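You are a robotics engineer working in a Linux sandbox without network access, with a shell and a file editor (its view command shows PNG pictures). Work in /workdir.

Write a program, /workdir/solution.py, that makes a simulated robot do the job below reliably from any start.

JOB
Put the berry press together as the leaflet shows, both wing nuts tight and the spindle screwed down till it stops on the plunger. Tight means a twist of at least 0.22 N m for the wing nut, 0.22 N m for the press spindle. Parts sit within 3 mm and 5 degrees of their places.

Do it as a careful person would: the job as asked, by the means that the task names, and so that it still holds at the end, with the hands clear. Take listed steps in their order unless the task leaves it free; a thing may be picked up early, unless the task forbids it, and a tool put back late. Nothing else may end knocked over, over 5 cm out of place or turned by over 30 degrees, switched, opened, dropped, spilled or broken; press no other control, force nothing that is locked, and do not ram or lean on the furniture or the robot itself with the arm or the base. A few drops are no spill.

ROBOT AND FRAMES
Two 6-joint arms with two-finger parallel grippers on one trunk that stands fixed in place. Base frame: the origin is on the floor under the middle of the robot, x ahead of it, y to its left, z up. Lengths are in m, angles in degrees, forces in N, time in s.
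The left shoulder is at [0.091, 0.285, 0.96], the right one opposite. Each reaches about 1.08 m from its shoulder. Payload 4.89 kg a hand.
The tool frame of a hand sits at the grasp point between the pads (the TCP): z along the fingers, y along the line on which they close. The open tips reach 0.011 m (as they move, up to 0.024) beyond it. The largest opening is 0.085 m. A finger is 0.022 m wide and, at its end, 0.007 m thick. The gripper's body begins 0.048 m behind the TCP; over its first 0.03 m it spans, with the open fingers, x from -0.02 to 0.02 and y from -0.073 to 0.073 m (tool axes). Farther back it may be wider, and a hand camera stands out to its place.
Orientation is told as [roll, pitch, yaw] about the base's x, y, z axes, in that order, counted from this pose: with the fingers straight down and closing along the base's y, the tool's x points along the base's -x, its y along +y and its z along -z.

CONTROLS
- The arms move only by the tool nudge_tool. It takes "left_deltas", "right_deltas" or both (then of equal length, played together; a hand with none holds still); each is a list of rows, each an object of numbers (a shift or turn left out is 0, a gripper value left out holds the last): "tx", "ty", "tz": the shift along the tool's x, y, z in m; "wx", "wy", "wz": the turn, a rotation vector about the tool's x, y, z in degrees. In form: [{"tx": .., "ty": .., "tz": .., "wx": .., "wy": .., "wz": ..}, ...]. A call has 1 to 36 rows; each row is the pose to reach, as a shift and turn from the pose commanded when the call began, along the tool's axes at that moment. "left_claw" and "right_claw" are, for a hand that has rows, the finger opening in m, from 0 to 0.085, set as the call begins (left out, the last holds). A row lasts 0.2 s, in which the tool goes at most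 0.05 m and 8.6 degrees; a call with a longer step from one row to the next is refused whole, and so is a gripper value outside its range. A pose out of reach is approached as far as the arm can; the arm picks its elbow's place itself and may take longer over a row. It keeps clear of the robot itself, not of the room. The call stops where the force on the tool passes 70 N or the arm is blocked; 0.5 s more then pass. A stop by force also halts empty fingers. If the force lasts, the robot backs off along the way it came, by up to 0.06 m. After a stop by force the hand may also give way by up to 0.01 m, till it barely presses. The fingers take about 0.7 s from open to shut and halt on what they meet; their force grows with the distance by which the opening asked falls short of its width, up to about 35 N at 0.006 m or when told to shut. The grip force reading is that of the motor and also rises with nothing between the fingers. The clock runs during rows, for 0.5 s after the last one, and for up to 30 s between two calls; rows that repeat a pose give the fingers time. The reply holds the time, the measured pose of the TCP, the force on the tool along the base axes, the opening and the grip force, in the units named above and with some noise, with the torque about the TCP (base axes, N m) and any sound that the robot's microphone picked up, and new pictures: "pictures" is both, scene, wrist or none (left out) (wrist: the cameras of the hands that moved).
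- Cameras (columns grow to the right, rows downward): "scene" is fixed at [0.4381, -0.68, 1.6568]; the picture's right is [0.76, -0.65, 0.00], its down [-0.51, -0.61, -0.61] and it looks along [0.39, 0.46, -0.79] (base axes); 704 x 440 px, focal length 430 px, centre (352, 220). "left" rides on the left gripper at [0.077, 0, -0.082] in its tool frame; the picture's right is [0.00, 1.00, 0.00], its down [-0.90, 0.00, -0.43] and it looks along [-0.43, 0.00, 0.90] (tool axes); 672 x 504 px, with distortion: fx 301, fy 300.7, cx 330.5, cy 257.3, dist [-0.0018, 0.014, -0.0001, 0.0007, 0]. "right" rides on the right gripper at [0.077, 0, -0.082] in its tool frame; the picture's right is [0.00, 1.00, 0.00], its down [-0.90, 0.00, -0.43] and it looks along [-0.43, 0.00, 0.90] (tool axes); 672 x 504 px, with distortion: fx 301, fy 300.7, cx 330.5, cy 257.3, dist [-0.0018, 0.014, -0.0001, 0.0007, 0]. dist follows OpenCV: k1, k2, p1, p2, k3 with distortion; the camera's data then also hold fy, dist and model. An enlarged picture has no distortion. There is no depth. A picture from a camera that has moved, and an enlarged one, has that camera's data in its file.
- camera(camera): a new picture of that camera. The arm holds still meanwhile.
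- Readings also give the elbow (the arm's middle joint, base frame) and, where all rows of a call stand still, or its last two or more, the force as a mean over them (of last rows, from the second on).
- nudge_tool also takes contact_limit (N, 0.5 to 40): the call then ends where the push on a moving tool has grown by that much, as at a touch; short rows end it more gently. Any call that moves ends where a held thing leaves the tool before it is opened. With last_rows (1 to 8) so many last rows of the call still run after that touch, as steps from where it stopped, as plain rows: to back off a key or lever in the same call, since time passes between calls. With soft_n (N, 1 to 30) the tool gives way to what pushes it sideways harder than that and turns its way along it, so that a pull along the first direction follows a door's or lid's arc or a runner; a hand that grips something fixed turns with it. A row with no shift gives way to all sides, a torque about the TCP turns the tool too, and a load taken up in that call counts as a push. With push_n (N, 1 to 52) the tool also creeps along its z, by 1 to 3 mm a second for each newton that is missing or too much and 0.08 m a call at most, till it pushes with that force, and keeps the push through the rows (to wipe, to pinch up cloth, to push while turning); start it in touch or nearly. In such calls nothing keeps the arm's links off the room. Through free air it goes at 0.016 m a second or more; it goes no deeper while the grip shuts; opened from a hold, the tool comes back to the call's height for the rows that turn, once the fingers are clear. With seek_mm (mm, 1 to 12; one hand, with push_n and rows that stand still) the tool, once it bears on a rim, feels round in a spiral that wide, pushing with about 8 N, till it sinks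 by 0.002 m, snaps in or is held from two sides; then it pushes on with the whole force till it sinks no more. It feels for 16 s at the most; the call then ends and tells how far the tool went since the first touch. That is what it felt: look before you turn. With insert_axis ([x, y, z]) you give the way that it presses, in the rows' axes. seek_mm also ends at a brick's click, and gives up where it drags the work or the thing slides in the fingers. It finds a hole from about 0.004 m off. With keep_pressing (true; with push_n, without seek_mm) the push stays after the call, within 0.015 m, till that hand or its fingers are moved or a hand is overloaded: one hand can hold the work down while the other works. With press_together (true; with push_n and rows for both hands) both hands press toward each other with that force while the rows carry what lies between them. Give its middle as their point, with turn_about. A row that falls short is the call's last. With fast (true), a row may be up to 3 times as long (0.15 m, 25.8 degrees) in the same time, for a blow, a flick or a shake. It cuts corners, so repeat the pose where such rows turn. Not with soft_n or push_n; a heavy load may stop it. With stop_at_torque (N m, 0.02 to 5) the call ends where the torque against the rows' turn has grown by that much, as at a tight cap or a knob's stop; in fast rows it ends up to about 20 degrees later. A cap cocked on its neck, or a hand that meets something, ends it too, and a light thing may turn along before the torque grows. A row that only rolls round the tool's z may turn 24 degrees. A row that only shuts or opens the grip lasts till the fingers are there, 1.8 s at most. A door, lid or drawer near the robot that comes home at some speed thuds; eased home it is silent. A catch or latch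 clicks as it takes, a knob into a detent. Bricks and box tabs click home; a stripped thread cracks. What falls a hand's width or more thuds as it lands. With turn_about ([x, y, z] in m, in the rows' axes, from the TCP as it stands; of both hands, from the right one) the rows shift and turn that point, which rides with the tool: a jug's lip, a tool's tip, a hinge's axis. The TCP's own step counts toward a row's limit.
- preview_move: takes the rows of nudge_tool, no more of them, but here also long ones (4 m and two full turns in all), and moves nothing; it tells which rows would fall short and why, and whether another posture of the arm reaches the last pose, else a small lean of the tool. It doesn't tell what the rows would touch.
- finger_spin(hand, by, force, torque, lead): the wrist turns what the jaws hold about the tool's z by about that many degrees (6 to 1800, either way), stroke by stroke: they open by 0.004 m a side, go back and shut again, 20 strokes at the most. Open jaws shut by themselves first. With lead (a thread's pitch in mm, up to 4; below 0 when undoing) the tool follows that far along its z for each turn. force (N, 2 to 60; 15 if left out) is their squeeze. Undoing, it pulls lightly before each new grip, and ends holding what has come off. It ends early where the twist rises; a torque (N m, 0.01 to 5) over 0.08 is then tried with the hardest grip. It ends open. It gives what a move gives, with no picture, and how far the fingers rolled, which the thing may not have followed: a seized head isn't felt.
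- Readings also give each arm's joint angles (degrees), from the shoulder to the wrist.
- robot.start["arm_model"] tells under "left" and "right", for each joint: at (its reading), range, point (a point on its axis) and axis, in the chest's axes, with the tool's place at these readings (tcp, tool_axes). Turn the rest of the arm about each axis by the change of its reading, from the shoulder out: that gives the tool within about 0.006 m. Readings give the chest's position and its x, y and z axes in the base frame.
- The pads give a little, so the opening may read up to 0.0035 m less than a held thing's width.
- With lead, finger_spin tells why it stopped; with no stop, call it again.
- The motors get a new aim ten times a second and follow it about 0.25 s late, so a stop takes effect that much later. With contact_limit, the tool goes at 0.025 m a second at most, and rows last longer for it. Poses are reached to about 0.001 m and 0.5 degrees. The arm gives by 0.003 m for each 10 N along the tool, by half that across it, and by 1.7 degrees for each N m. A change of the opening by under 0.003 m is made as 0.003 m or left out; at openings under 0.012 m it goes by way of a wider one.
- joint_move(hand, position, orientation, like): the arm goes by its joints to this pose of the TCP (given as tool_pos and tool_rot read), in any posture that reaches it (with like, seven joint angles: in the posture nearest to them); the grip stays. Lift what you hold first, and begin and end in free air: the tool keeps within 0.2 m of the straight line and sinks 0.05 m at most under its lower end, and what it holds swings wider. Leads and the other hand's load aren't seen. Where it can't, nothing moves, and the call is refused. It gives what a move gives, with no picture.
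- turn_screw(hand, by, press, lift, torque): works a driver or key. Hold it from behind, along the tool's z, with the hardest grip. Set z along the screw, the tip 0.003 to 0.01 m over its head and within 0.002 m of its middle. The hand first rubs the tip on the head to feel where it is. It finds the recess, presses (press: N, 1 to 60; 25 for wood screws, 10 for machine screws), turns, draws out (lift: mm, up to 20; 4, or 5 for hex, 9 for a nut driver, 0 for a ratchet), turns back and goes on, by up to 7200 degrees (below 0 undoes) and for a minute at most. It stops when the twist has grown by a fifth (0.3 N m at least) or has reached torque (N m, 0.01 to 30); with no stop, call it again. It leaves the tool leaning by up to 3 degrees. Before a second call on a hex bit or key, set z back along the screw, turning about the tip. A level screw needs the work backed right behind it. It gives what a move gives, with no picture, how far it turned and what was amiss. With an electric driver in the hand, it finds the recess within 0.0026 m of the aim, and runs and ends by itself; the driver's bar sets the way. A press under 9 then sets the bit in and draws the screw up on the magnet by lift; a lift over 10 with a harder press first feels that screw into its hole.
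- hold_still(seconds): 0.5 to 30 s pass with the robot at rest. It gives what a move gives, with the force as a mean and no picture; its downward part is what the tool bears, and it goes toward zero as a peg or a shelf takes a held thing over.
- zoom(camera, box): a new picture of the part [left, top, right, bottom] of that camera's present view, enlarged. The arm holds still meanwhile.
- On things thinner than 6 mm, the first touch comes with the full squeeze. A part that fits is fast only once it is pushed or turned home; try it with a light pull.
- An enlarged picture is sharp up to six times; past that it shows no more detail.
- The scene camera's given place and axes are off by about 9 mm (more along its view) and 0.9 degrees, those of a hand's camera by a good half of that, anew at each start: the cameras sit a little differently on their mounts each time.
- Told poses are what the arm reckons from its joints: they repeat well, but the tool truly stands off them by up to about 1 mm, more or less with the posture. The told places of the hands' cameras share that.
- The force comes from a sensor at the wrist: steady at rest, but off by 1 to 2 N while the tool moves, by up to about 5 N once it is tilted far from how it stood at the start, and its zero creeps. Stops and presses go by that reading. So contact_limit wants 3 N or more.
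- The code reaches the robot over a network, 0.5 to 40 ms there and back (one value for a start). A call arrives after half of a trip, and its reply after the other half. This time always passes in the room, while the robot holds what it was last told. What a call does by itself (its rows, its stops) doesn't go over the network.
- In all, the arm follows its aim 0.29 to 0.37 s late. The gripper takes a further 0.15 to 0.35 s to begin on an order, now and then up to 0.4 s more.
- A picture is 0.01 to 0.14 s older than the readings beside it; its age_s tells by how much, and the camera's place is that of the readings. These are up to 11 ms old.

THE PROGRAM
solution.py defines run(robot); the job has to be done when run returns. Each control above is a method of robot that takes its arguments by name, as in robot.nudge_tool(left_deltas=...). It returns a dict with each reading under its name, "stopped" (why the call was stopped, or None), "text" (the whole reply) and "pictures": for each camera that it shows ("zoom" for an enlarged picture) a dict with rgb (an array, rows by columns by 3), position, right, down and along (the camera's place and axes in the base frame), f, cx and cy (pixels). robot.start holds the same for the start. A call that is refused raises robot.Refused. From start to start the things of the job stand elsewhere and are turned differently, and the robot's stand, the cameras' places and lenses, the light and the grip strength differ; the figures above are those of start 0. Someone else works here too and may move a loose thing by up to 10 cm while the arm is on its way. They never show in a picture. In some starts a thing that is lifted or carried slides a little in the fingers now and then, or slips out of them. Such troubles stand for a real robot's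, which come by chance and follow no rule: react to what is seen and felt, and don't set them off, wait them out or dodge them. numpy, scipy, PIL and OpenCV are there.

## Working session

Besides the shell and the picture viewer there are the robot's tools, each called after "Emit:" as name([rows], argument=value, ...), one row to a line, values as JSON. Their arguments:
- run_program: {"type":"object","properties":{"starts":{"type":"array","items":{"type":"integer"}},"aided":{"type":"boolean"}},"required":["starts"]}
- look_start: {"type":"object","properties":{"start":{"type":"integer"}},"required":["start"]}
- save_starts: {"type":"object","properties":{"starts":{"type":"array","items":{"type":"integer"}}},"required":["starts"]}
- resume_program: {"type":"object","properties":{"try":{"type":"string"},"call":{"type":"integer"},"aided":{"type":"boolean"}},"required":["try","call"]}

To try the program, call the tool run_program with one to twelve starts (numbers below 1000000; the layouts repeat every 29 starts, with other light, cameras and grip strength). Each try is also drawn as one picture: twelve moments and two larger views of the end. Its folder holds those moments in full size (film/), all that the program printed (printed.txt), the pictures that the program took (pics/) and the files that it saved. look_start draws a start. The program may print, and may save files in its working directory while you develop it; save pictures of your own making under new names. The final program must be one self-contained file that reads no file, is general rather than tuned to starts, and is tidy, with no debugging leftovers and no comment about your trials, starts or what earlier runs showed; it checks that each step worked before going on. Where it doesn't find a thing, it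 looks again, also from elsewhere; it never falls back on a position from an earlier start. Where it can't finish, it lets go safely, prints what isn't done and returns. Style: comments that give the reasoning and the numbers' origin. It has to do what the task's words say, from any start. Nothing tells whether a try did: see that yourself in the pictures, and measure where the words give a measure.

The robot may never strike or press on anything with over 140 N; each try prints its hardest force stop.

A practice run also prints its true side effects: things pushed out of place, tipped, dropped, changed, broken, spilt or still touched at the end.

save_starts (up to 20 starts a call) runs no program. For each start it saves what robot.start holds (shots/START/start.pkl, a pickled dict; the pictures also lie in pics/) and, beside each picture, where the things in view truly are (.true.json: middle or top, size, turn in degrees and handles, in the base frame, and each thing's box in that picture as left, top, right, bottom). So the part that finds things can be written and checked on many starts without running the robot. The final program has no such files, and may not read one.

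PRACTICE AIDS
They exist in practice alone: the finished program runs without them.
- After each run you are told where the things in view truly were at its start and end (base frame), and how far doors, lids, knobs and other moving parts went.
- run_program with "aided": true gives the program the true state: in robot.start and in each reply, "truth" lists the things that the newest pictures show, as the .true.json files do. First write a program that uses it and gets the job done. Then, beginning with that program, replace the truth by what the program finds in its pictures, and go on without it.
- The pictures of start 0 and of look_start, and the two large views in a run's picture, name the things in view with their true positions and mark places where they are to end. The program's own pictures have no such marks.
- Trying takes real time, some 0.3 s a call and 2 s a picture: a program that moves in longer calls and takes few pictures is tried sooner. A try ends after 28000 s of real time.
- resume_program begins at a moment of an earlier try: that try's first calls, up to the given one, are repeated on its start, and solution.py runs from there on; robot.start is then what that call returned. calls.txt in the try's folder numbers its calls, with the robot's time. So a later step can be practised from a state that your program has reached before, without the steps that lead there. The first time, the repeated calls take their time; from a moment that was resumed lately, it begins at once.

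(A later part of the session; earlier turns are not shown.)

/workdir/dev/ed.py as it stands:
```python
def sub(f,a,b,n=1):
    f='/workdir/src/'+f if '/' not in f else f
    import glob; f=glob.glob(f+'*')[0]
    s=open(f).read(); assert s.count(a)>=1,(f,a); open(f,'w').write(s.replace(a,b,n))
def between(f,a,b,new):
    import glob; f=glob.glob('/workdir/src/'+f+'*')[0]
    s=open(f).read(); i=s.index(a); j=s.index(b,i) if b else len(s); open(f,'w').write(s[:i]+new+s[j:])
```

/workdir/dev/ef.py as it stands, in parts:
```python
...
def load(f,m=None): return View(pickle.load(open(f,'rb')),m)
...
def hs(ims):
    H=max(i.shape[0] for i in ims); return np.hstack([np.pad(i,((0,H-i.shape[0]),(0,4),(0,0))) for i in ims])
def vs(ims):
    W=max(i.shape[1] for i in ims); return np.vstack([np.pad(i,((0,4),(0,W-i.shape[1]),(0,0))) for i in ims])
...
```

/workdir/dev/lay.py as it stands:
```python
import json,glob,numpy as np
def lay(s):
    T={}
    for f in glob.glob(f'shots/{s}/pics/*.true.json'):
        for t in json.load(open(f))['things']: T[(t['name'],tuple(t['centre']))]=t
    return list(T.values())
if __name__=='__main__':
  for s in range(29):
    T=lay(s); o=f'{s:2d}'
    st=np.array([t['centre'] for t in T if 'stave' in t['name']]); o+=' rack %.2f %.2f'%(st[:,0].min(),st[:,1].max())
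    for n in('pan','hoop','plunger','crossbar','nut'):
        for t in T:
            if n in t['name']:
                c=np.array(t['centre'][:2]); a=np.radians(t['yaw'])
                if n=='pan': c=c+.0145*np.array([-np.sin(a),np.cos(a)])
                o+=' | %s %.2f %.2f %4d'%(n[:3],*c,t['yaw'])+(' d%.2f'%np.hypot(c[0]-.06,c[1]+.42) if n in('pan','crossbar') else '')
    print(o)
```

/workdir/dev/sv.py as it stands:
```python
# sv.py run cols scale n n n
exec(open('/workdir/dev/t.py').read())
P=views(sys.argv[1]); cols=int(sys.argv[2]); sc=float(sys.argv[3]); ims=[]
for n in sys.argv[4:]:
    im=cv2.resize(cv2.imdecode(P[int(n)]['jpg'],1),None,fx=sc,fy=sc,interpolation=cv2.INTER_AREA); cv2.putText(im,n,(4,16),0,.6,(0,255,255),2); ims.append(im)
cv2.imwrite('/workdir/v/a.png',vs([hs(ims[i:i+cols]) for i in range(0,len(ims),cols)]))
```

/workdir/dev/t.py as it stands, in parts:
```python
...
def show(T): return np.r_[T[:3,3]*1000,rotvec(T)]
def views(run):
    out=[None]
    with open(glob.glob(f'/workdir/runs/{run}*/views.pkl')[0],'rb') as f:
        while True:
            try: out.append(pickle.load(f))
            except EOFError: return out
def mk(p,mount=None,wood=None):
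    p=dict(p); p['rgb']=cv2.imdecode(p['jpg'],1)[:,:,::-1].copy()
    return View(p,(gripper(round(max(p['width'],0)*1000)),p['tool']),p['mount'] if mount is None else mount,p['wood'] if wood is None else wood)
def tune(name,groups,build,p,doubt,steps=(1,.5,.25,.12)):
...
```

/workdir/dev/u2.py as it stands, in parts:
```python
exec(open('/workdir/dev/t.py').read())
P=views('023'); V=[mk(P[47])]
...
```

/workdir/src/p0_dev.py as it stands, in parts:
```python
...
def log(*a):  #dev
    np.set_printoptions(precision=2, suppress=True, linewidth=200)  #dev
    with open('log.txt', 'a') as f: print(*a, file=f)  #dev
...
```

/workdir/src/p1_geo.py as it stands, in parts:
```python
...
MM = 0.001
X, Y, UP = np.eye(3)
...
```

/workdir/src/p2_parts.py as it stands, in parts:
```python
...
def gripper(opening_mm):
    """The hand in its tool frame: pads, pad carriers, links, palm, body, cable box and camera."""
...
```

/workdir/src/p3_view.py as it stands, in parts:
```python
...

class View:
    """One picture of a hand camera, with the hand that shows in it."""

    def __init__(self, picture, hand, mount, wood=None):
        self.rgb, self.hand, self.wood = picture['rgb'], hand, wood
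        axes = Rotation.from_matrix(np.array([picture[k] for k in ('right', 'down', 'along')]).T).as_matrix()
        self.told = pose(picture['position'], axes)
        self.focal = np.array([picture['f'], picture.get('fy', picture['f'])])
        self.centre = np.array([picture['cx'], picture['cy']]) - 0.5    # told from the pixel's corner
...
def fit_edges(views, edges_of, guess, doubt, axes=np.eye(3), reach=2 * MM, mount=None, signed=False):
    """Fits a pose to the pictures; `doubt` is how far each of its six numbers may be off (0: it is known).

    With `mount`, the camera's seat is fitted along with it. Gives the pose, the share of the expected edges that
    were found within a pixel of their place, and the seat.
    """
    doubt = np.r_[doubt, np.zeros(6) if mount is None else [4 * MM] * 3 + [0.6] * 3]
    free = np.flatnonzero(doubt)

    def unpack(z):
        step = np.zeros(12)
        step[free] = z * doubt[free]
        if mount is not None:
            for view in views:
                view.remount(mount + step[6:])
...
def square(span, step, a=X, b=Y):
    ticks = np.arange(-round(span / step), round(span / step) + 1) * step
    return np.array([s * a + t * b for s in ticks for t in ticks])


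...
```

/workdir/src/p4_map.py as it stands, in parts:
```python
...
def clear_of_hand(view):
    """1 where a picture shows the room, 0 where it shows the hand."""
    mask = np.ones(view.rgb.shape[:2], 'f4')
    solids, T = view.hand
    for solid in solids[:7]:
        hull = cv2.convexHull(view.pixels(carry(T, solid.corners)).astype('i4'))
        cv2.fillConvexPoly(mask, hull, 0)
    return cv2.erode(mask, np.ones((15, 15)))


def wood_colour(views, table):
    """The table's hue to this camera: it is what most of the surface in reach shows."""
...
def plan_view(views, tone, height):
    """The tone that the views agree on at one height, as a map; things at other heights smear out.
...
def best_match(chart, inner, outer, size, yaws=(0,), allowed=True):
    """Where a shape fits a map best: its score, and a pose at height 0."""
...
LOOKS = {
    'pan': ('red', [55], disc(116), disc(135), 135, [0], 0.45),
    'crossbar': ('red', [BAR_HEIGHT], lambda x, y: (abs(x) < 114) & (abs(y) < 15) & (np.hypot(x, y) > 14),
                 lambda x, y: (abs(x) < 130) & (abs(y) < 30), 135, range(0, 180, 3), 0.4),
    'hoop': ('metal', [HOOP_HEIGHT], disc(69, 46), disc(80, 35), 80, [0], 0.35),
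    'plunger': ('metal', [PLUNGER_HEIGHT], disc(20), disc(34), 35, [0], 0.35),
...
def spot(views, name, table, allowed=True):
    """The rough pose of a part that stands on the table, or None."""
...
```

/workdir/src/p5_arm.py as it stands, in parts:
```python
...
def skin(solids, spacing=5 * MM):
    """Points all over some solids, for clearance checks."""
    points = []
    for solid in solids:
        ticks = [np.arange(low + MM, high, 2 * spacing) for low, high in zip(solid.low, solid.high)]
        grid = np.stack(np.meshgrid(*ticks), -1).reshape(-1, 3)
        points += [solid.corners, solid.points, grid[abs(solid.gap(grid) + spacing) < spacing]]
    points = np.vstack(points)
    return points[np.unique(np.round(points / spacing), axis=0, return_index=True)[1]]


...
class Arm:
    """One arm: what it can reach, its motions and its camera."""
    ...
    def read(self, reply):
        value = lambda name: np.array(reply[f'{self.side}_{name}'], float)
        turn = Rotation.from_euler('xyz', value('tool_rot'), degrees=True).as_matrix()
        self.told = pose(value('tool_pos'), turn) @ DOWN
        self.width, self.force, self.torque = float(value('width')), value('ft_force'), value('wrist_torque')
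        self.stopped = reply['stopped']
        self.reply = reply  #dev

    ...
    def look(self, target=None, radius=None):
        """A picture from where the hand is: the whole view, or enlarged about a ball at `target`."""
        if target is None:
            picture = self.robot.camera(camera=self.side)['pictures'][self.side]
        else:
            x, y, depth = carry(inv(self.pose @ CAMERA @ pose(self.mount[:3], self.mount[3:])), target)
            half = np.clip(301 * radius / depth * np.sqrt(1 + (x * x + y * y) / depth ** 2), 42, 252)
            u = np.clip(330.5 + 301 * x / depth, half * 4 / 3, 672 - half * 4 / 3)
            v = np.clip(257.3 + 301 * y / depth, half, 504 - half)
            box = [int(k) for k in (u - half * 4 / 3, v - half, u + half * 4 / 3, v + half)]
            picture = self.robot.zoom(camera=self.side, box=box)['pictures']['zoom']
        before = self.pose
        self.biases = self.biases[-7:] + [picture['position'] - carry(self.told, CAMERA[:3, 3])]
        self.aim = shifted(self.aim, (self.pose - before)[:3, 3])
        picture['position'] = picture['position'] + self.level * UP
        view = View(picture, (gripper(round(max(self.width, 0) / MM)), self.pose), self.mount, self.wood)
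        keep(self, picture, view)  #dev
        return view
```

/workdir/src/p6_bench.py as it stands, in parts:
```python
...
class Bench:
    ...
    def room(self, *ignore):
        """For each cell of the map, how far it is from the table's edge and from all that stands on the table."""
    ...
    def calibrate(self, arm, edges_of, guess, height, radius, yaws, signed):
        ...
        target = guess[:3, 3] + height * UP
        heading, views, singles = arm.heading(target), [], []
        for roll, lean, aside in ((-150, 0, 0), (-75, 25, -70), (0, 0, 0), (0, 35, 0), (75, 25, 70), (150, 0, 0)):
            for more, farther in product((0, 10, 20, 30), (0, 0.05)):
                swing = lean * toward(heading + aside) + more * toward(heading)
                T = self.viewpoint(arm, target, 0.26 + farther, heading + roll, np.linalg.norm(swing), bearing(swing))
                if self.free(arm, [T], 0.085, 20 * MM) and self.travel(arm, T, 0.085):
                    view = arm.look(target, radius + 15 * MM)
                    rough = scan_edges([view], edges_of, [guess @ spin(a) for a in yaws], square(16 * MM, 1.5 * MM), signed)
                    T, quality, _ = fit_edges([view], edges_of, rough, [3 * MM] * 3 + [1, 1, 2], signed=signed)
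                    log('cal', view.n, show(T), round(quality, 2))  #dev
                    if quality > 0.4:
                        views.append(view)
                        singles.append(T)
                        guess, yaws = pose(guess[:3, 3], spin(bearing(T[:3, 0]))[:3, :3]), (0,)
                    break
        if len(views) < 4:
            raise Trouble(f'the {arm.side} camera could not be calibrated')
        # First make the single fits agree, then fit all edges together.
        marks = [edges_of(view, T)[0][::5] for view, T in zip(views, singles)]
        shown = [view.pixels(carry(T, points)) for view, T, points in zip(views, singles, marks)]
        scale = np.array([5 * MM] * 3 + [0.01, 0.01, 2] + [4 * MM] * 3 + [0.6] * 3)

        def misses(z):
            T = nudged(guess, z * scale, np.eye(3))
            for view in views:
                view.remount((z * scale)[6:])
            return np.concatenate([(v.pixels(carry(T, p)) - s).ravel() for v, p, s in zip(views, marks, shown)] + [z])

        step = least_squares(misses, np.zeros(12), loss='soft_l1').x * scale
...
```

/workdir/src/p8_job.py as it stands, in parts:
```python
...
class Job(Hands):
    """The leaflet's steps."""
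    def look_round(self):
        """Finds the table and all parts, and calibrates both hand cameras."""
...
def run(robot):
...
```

```bash
cd /workdir; cat > dev/lg.sh <<'E'
#!/bin/bash
# lg.sh run [tail] : the log without arm lines
for d in /workdir/runs/$1 /workdir/runs/$1_*; do [ -d $d ] || continue; echo == $(basename $d) $(cut -c1-70 $d/printed.txt); grep -v "^   [rl] [t#]\|^  File\|^    \|GAVE UP\|run_path" $d/log.txt | sed 's/  */ /g;s/np.float64//g' | cut -c1-140 | tail -${2:-60}; done
E
for s in 7 8 9 10 6; do dev/lg.sh 025_start$s 12; done; python dev/sv.py 025_start8 3 .6 9 10 11 12 13 14
```

```text
== 025_start7 Gave up: the right camera could not be calibrated. Not done: finding t
STEP 0 call 0 real 0
cal 9 [ 877.5 -160.9 731.7 0.3 0.1 14.4] 0.92
cal 10 [ 881.5 -171.4 733.1 -0.1 0.3 14.3] 0.9
cal 11 [ 889. -168.8 731.9 -0.3 0. 14.4] 0.87
cal 12 [ 891.8 -167.3 733.9 -0.2 0. 14.2] 0.91
cal 13 [ 890. -157.6 733.3 -0.1 -0.2 14.2] 0.91
cal 14 [ 882.9 -156.8 731.4 0.3 -0.2 14.4] 0.92
calibrated right [ 883.6 -163.5 739.8 0. 0. 14.5] 0.0 [ 3.86 1.06 -8.69 -0.08 0.38 0.11]

== 025_start8 Gave up: the right camera could not be calibrated. Not done: finding t
STEP 0 call 0 real 1
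cal 9 [ 836.9 -151.1 728.5 -0.1 -0.4 0.1] 0.86
cal 10 [ 841.8 -155.7 730.4 0.4 0.1 0.2] 0.9
cal 11 [ 840.6 -150.2 728.5 0.2 0.4 0. ] 0.91
cal 12 [ 846.5 -148.3 731.6 0.1 0.5 0.3] 0.92
cal 13 [ 839.5 -143.5 730.4 -0.4 0.3 0.2] 0.83
cal 14 [ 837.3 -149.3 728.7 -0.5 -0.3 0. ] 0.89
calibrated right [ 838.7 -150.1 740.2 0. 0. -0.2] 0.0 [ 3.57 1.08 -12.04 -0.4 -0.47 0.01]

== 025_start9 Gave up: the right camera could not be calibrated. Not done: finding t
STEP 0 call 0 real 1
cal 9 [ 836.3 -107.8 727.7 -0.4 0.1 -0.1] 0.91
cal 10 [ 849.6 -110.9 732.7 -0.4 -0.4 -0.1] 0.95
cal 11 [850.6 -96.2 729.9 0.1 -0.4 -0.1] 0.87
cal 12 [853.9 -94.8 734.8 0.2 -0.5 -0.1] 0.93
cal 13 [839.2 -87.5 732.3 0.5 -0. -0.1] 0.86
cal 14 [ 832.6 -100.1 727.9 -0. 0.2 -0.1] 0.89
calibrated right [ 840.9 -100.7 740.6 0. 0. -0.3] 0.0 [ -0.08 0.66 -14.27 0.47 -0.12 0.13]

== 025_start10 Gave up: the right camera could not be calibrated. Not done: finding t
STEP 0 call 0 real 0
cal 9 [ 784.3 -162.9 733.7 0.1 0.3 19.8] 0.91
cal 10 [ 792.1 -168.8 735.9 -0.3 0.3 19.6] 0.93
cal 11 [ 796.4 -161.6 733.8 -0.2 -0.2 19.8] 0.96
cal 12 [ 802.2 -156.9 732.6 1.3 -0.5 19.7] 0.46
cal 13 [ 792.7 -151.8 736.2 0.5 -0.3 19.6] 0.68
cal 14 [ 785.5 -156.8 733.7 0.2 0.1 19.8] 0.92
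calibrated right [ 790.1 -160.6 739.6 0. 0. 20.3] 0.0 [-0. -1.09 -7.77 0.2 0.58 -0.27]

== 025_start6 Gave up: the stave rack was not found. Not done: finding the parts, dr
STEP 0 call 0 real 0
cal 9 [ 850.7 -177.7 746.5 0.3 0.4 3.3] 0.97
cal 10 [ 840.9 -179.1 743. -0.2 0.4 3.1] 0.95
cal 11 [ 843.4 -190. 746.8 -0.3 -0.1 3.3] 0.96
cal 12 [ 840.6 -190.9 741.9 -0.3 -0.1 3.1] 0.73
cal 13 [ 851.6 -193.9 743.3 0.1 -0.4 3.2] 0.9
cal 14 [ 856.1 -183.3 746.9 0.3 -0.1 3.3] 0.95
calibrated right [ 848.7 -184.9 739.7 0. 0. 3.4] 0.86 [0.13 3.05 9.23 0.01 0.52 0.14]
```

View /workdir/v/a.png

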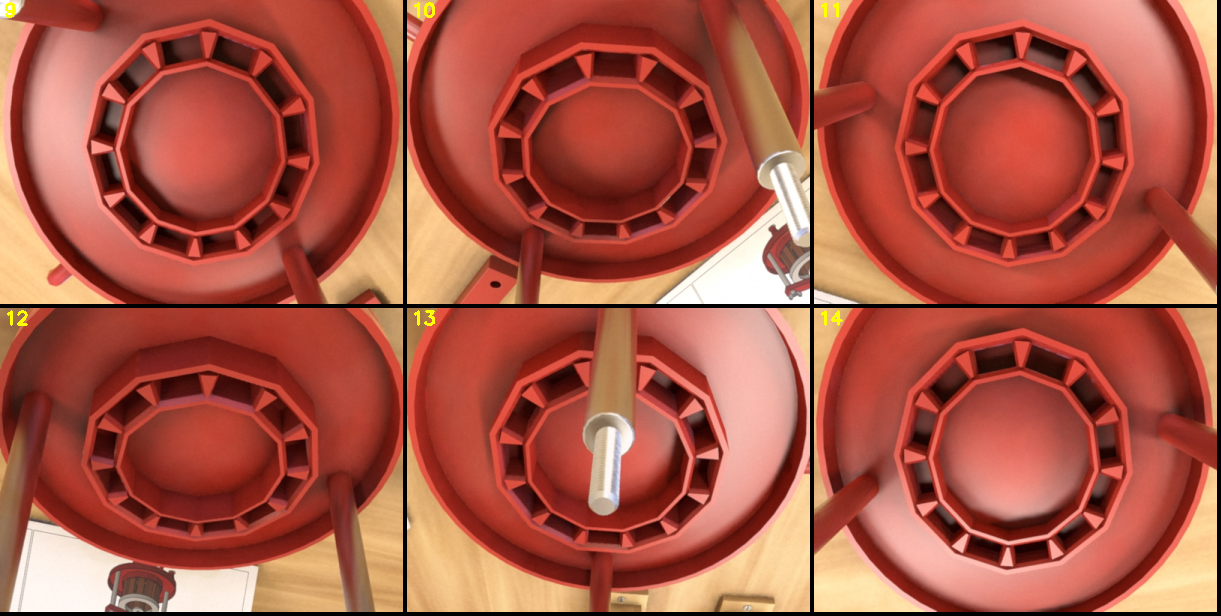

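```bash
cd /workdir; python - <<'E'
exec(open('/workdir/dev/ed.py').read())
sub('p5',"(gripper(round(max(self.width, 0) / MM)), self.pose)","(gripper(round(max(self.width, 0) / MM))[:7], self.pose)")
sub('p4',"for solid in solids[:7]:","for solid in solids:")
sub('p3',"[4 * MM] * 3 + [0.6] * 3]","MOUNT_DOUBT]")
sub('p3',"class View:","MOUNT_DOUBT = [4 * MM, 4 * MM, 9 * MM, 0.6, 0.6, 0.6]       # how far a camera may sit off its told place\n\n\nclass View:")
sub('p6',"+ [4 * MM] * 3 + [0.6] * 3)","+ MOUNT_DOUBT)")
sub('p6',"square(16 * MM, 1.5 * MM), signed)","square(24 * MM, 1.5 * MM), signed)")
sub('/workdir/dev/t.py',"gripper(round(max(p['width'],0)*1000)),","gripper(round(max(p['width'],0)*1000))[:7],")
E
cat > dev/u3.py <<'E'
exec(open('/workdir/dev/t.py').read())
P=views(sys.argv[1]); print(len(P),[(i,p['side'][0]) for i,p in enumerate(P) if p][-8:])
V=[mk(p) for p in P[15:21]]; w=wood_colour(V,.74); print(w)
for v in V: v.wood=w
ch=np.mean([plan_view(V,'oak',.74+h*MM) for h in (70,100)],0)
tone, heights, inner, outer, size, yaws, least = LOOKS['rack']
s,T=best_match(ch.astype('f4'),inner,outer,size,yaws); print(s,show(T))
im=cv2.cvtColor((ch[::-1,::-1]*255).astype('u1'),cv2.COLOR_GRAY2BGR)
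cv2.imwrite('/workdir/v/a.png',vs([im,hs([cv2.resize(v.rgb[:,:,::-1],None,fx=.6,fy=.6) for v in V[1:4]])]))
E
python dev/u3.py 025_start6; for s in 0 1 2; do dev/lg.sh 025_start$s 400 | grep -v "^cal " | grep "==\|calibr\|DRAG\|^pan\|^rack"; dev/lg.sh 025_start$s 9; done
```

```text
21 [(13, 'r'), (14, 'r'), (15, 'l'), (16, 'l'), (17, 'l'), (18, 'l'), (19, 'l'), (20, 'l')]
[0.25 0.5 ]
0.35366064 [872. 108.   0.   0.   0.  90.]
== 025_start0 Gave up: there is no free way for the stave. Not done: the staves, the
calibrated right [813.9 -85.4 739.3 0. 0. 9.2] 0.94 [ 2.25 5.98 1.93 0.29 0.38 -0.1 ]
calibrated left [749.9 204.7 741. 0. 0. 90. ] 0.9 [ 3.59 -1.36 2.96 -0.4 0.02 -0.08]
rack [869.8 204.6 741. 0. 0. 90. ] 0.8810653046333455
pan [ 813.9 -85.4 739.3 -0. -0. -110.8]
rack 0 [869.8 204.6 739.3 0. 0. 90. ]
rack 1 [749.9 204.7 739.3 0. 0. 90. ]
DRAG [792.9 -94.7 811.3 70.1 165.8 -0. ] [ 738. -119.1 811.3 70.1 165.8 -0. ]
pan 27 [ 775.9 -101.5 739.3 -0. -0. -112.1] 0.8237179487179487
pan 28 [ 775.6 -101.4 739.4 -0. -0. -112.1] 0.8205128205128205
== 025_start0 Gave up: there is no free way for the stave. Not done: the staves, the
in hand stave 6 62 [-0.6 -0.4 0.9 -0.1 -0.5 -0.3] 0.96
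in hand stave 6 63 [ 0. -0.2 -0.2 -0.3 1.5 0. ] 1.0
short -1.2
refit stave 6 64 [ 827.8 -123.7 779.1 -0. 0.4 157.7] moved [-0.3 -1. -0.2] 0.98
TRANSFER right stave 4 [750.2 148.1 747.2 -0.3 0.2 89.8] -> [ 831.7 -93.6 779.3 -0. -0. -172.1] grip [ -0. 0. 100. 127.3 127.3 -0. ]
refit stave 4 65 [749. 149. 746.9 -0.3 0.2 89.9] moved [-1.2 1. -0.3] 0.99
in hand stave 4 66 [ 0. -0.2 1.2 -0.1 -0.4 0.3] 0.9
no route [ 748.5 149.4 876.9 -0.6 -180. 0.5] [ 831.7 -94.1 908.6 135.5 -118.1 0.6]

== 025_start1 Gave up: stave not set. Not done: the staves, the hoop, the plunger, t
calibrated right [ 860.9 -156.6 740.4 0. 0. 6.3] 0.81 [ 0.79 -0.75 -2.76 0.5 0.41 0.49]
calibrated left [700.4 155.3 741.5 0. 0. 89.8] 0.92 [-2.11 -1.7 -1.86 0.05 -0.19 -0.08]
rack [820.3 154.9 741.5 0. 0. 89.9] 0.8947096329484749
pan [ 860.9 -156.6 740.4 0. 0. -83.7]
rack 0 [820.3 154.9 740.4 0. 0. 89.9]
rack 1 [700.4 155.3 740.4 0. 0. 89.8]
DRAG [ 839.1 -163.8 812.4 56.1 171. -0. ] [ 782.1 -182.5 812.4 56.1 171. -0. ]
pan 27 [ 821.1 -170.5 740.5 0. 0. -85.4] 0.8269230769230769
pan 28 [ 821.2 -170.5 740.5 0. 0. -85.4] 0.8285256410256411
== 025_start1 Gave up: stave not set. Not done: the staves, the hoop, the plunger, t
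short -0.7
refit stave 1 36 [ 816.8 -114.7 780.1 0.2 -0.1 94.4] moved [ 0.1 -0.7 -0.2] 0.98
TRANSFER right stave 2 [700.3 136.3 748.4 0. 0. 89.8] -> [ 853.3 -217.1 780.4 0. 0. 124.6] grip [ -0. 0. 100. 127.3 127.3 -0. ]
refit stave 2 37 [700.7 136.3 748.2 0. 0. 90.1] moved [ 0.4 0. -0.2] 0.95
in hand stave 2 38 [-0.1 -0.6 0.8 -0.2 -0.6 -0.2] 0.91
in hand stave 2 39 [-0.3 0.1 0.2 -0. 1.6 0.2] 0.99
short -1.5
refit stave 2 40 [ 850.8 -219.6 780.4 0. 0. 124.6] moved [-2.5 -2.5 0. ] 0.0

== 025_start2 Gave up: there is no free way for the stave. Not done: the staves, the
calibrated right [ 841. -199.3 739.8 0. 0. 29.7] 0.94 [ 1.21 1.51 0.15 -0.23 0.28 -0.44]
calibrated left [700.5 105.4 741.3 0. 0. 90. ] 0.92 [-3.87 -1. -1.34 -0. 0.77 0.06]
rack [820.5 105.5 741.4 0. 0. 90.1] 0.9288888888888889
pan [ 841. -199.3 739.8 -0. -0. -90.3]
rack 0 [820.5 105.5 739.8 0. 0. 90.1]
rack 1 [700.5 105.4 739.8 0. 0. 90. ]
DRAG [ 818.9 -205.6 811.8 60.3 169.6 -0. ] [ 790. -213.7 811.8 60.3 169.6 -0. ]
pan 27 [ 829.4 -203.3 739.7 -0. -0. -90.2] 0.8237179487179487
pan 28 [ 829.5 -203.4 739.6 -0. -0. -90.2] 0.8125
== 025_start2 Gave up: there is no free way for the stave. Not done: the staves, the
in hand stave 2 38 [-0.6 0.4 1.6 0. -0.6 0.1] 0.95
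in hand stave 2 39 [ 0.4 -0.3 -0.7 -0.1 1.7 0.2] 1.0
short -1.2
refit stave 2 40 [ 857.1 -253.2 779.6 0.2 0.5 119.4] moved [-0.6 -0.8 -0.2] 1.0
TRANSFER right stave 3 [700.4 124.4 747.8 0. 0. 90. ] -> [ 878.5 -231.8 779.8 0. 0. 149.8] grip [ -0. 0. 100. 127.3 127.3 -0. ]
refit stave 3 41 [700.3 125. 747.4 0. 0. 89.9] moved [-0.1 0.5 -0.3] 0.99
in hand stave 3 42 [-0.7 0.6 1.5 0.2 -0.6 0.2] 0.94
no route [ 700.4 125. 877.1 -0.5 -179.7 -0.3] [ 878.7 -232.8 908.8 89.3 -155.1 0.2]
```

View /workdir/v/a.png

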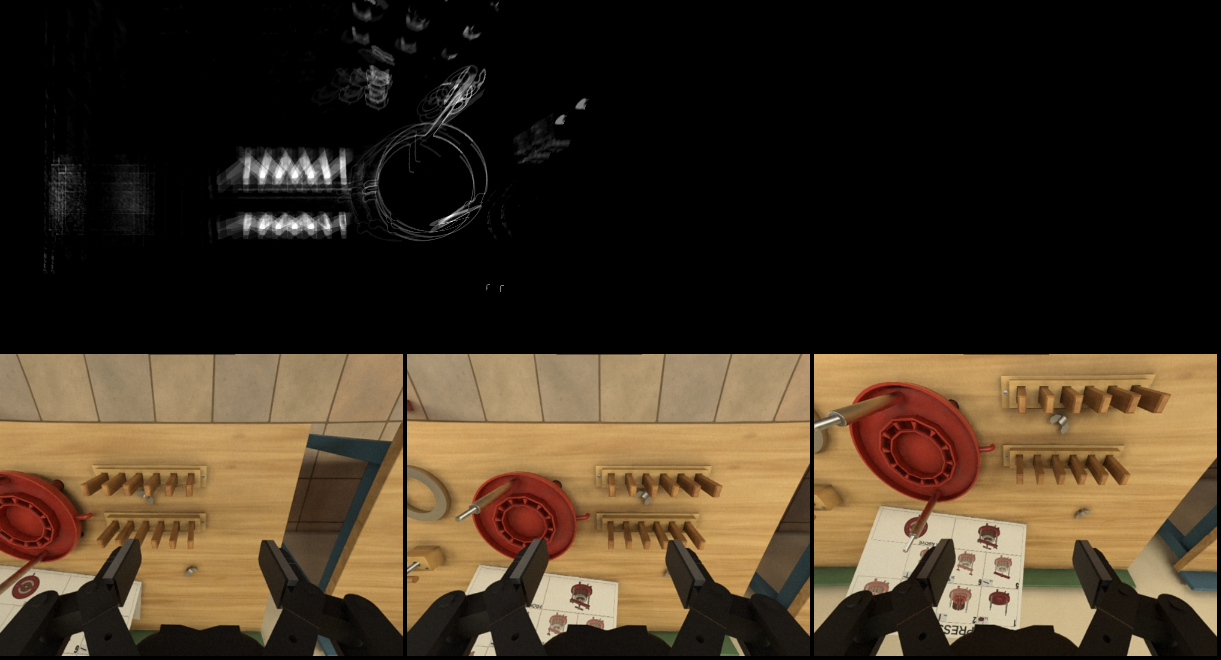

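```bash
cd /workdir; cat dev/sim.py; cat dev/t6.py | head -30; ls shots | wc -l; python - <<'E'
import pickle
f=open('/workdir/runs/025_start0/truth.pkl','rb'); a=pickle.load(f); print(a[0],a[1],type(a[2])); print(str(a[2])[:900])
E
```

```text
exec(open('/workdir/dev/t.py').read())
from lay import lay
def log(*a): pass
def world(s):
    class Rb: start=pickle.load(open(f'/workdir/shots/{s}/start.pkl','rb'))
    j=Job(Rb); j.table=.74; T=lay(s); g=lambda n:[t for t in T if n in t['name']][0]
    st=np.array([t['centre'] for t in T if 'stave' in t['name']]); x0,y0=st[:,0].min(),st[:,1].max(); j.x0,j.y0=x0,y0
    j.top=(MAP[...,0]>x0-.106)&(MAP[...,1]<y0+.255)&(MAP[...,1]>y0-1.05)
    j.things['table']=([block((x0*1e3-106,1300),(y0*1e3-1050,y0*1e3+255),(-60,0))],pose([0,0,.74]))
    j.things['leaflet']=([block((x0*1e3+290,1300),(y0*1e3-590,y0*1e3-160),(0,260))],pose([0,0,.74]))
    p=g('pan'); j.things['pan']=(PAN,pose([*p['centre'][:2],.74],p['yaw']*UP)@pose([0,.0145,0]))
    j.slots=[]
    for i in(0,1):
        j.things[f'rack {i}']=(RACK,pose([x0+.12*i,y0-.095,.74],90*UP)); j.slots+=[j.at(f'rack {i}')@slot(k) for k in range(6)]
    for n,S in(('hoop',HOOP),('plunger',PLUNGER),('crossbar',BAR)): p=g(n); j.things[n]=(S,pose([*p['centre'][:2],.74],p['yaw']*UP))
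    j.things['block']=(SPINDLE_BLOCK,pose([x0+.23,y0-.7,.74])); j.things['spindle']=(SPINDLE,pose([x0+.23,y0-.7,.749],90*UP))
    return j
exec(open('/workdir/dev/sim.py').read())
for s in range(29):
    j=world(s); j.done=[]; R=j.right; o=f'{s} reach {j.pan_reach(j.at("pan")):.3f}'
    for k,T in enumerate(j.slots): j.things[f'stave {k}']=(STAVE,T)
    t=time.time()
    if j.pan_reach(j.at('pan'))>WORK_REACH:
        try:
            a,c,g=j.drag_plan(); o+=f' drag {((g-j.at("pan"))[:2,3]*1000).round()}'; j.things['pan']=(PAN,g)
        except Trouble as e: o+=' NODRAG'
    o+=' %.1fs'%(time.time()-t)
    o+=' handy %d'%sum(any(j.ease(R,T@g.pose,g,.03,[f'stave {k}']) is not None for g in STAVE_FACES) for k,T in enumerate(j.slots))
    pan=j.at('pan')
    for n,k in enumerate((0,6,1,2,3,4,5,7,8,9,10,11)):
        G=STAVE_FACES if k%6 else STAVE_EDGES
        e=max((j.ease(R,S@G[0].pose,G[0],.028,[]) or -9) for S in all_round(pan@socket(k),180))
        if e<1: o+=f' sock{k}:{e:.1f}'
        j.things[f'stave {n}']=(STAVE,pan@socket(k))
    for name,G,h,st,drop,lift in(('hoop',HOOP_GRIPS,HOOP_SEAT,30,.02,.02),('plunger',PLUNGER_GRIPS,40,30,.115,.02),('crossbar',BAR_GRIPS,180,180,.038,.02),('spindle',HUB_GRIPS+LEANING_HUB_GRIPS,198,30,.015,.042)):
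        t=time.time(); p=j.plan(R,name,G,all_round(pan@pose(h*MM*UP),st),lift,drop)
        if not p: o+=f' {name} NOPLAN'; continue
        S,T=j.things.pop(name); g=p[0]
        r=j.route(R,shifted(T,lift*UP)@g.pose,shifted(p[1],drop*UP)@g.pose,g.width,carry(inv(g.pose),skin(S)))
        o+=f' {name[:3]} c{g.cost:.0f} '+('NOROUTE' if r is None else 'z%.2f'%max(x[2,3] for x in r))+' %.0fs'%(time.time()-t)
        j.things[name]=(S,p[1])
    print(o,flush=True)
29
1 1 <class 'list'>
[{'name': 'press pan', 'centre': [0.801, -0.081, 0.846], 'size': [0.236, 0.265, 0.212], 'yaw': -111.0, 'tilt': 0, 'foot_top_z': [0.74, 0.952]}, {'name': 'oak stave', 'centre': [0.75, 0.3, 0.798], 'size': [0.012, 0.022, 0.1], 'yaw': -90.0, 'tilt': 0, 'foot_top_z': [0.748, 0.848]}, {'name': 'oak stave', 'centre': [0.75, 0.262, 0.798], 'size': [0.012, 0.022, 0.1], 'yaw': -90.0, 'tilt': 0, 'foot_top_z': [0.748, 0.848]}, {'name': 'oak stave', 'centre': [0.75, 0.224, 0.798], 'size': [0.012, 0.022, 0.1], 'yaw': -90.0, 'tilt': 0, 'foot_top_z': [0.748, 0.848]}, {'name': 'oak stave', 'centre': [0.75, 0.186, 0.798], 'size': [0.012, 0.022, 0.1], 'yaw': -90.0, 'tilt': 0, 'foot_top_z': [0.748, 0.848]}, {'name': 'oak stave', 'centre': [0.75, 0.148, 0.798], 'size': [0.012, 0.022, 0.1], 'yaw': -90.0, 'tilt': 0, 'foot_top_z': [0.748, 0.848]}, {'name': 'oak stave', 'centre': [0.75, 0.11, 0.798], 'size': [0
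```

```bash
cd /workdir; cat > dev/rp.py <<'E'
# rp.py run : replays look_round on stored pictures
exec(open('/workdir/dev/t.py').read())
def log(*a): print(*a)
def replay(run):
    P=views(run); s=int(run.split('start')[1])
    class Rb: start=pickle.load(open(f'/workdir/shots/{s%29}/start.pkl','rb'))
    j=Job(Rb); j.done=[]; N=[0]
    def play(self,poses,claw=None,**o): self.told=self.aim=poses[-1]; self.stopped=None
    def look(self,target=None,radius=None):
        N[0]+=1; p=P[N[0]]; assert p['side']==self.side; v=mk(dict(p,wood=self.wood),self.mount); v.n=N[0]; return v
    Arm.play,Arm.look=play,look
    return j,P
if __name__=='__main__' and sys.argv[0].endswith('rp.py'):
    j,P=replay(sys.argv[1])
    try: j.look_round()
    except Exception as e: print('EXC',repr(e),spot.score)
    for n,(S,T) in j.things.items(): n[:5]=='stave' or print(n,show(T),S[0].low,S[0].high)
    if j.top is not None: cv2.imwrite('/workdir/v/a.png',(np.clip(j.room()*2500,0,255)[::-1,::-1]).astype('u1'))
E
python dev/rp.py 025_start8 | tail -4;  python dev/rp.py 025_start6 | tail -8
```

```text
cal 14 [ 837.26 -149.34  728.65   -0.52   -0.26    0.05] 0.88
calibrated right [ 838.68 -150.12  740.2     0.      0.     -0.26] 0.88 [  4.01   0.78 -12.01  -0.45  -0.57   0.08]
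EXC IndexError('list index out of range') 0.8309136
pan [ 838.68 -150.12  740.2    -0.     -0.    -90.26] [-0.12 -0.12  0.  ] [0.12 0.12 0.06]
pan [ 848.71 -184.87  739.72   -0.     -0.   -176.59] [-0.12 -0.12  0.  ] [0.12 0.12 0.06]
table [  0.     0.   739.72   0.     0.     0.  ] [ 0.56 -1.   -0.06] [1.2 0.7 0. ]
leaflet 1 [  0.     0.   739.72   0.     0.     0.  ] [ 0.58 -0.9   0.  ] [0.76 0.64 0.26]
leaflet 3 [  0.     0.   739.72   0.     0.     0.  ] [0.9  0.45 0.  ] [1.17 0.63 0.26]
leaflet 4 [  0.     0.   739.72   0.     0.     0.  ] [ 0.91 -0.97  0.  ] [ 1.06 -0.88  0.26]
leaflet 5 [  0.     0.   739.72   0.     0.     0.  ] [ 1.03 -0.42  0.  ] [1.17 0.04 0.26]
leaflet 6 [  0.     0.   739.72   0.     0.     0.  ] [ 1.05 -0.93  0.  ] [ 1.17 -0.85  0.26]
rack 0 [872.   108.   739.72   0.     0.    90.  ] [-0.11 -0.02  0.  ] [0.11 0.02 0.03]
```

View /workdir/v/a.png

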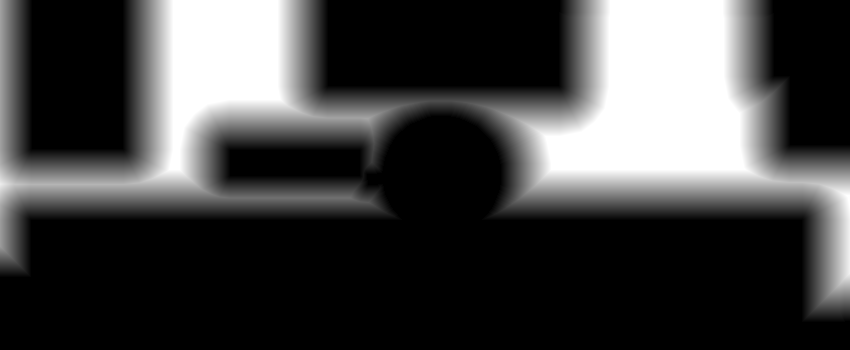

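```bash
cd /workdir; cat > dev/u3.py <<'E'
exec(open('/workdir/dev/t.py').read())
ims=[]
old=View.tone
def tone(self,name):
    if name!='wood': return old(self,name)
    red, yellow = (self.colour[..., :2] - self.wood).transpose(2, 0, 1)
    return np.clip(2-np.hypot(red/.06,yellow/.11),0,1)
View.tone=tone
for run in sys.argv[1:]:
    P=views(run); V=[]
    for side,ps in (('right',P[1:9]),('left',[p for p in P[1:] if p['side']=='left'][:6])):
        U=[mk(p,[q for q in P[1:] if q['side']==side][-1]['mount']) for p in ps]; w=wood_colour(U,.74)
        for v in U: v.wood=w
        V+=U
    w,m=plan_view(V,'wood',.74),plan_view(V,'metal',.74)
    im=(np.dstack([m,w,plan_view(V,'red',.74)])[::-1,::-1]*255).astype('u1'); ims.append(cv2.resize(im,None,fx=.75,fy=.75))
cv2.imwrite('/workdir/v/a.png',vs([hs(ims[i:i+2]) for i in range(0,len(ims),2)]))
E
python dev/u3.py 025_start0 025_start1 025_start2 025_start6 019
```

```text
(no output)
```

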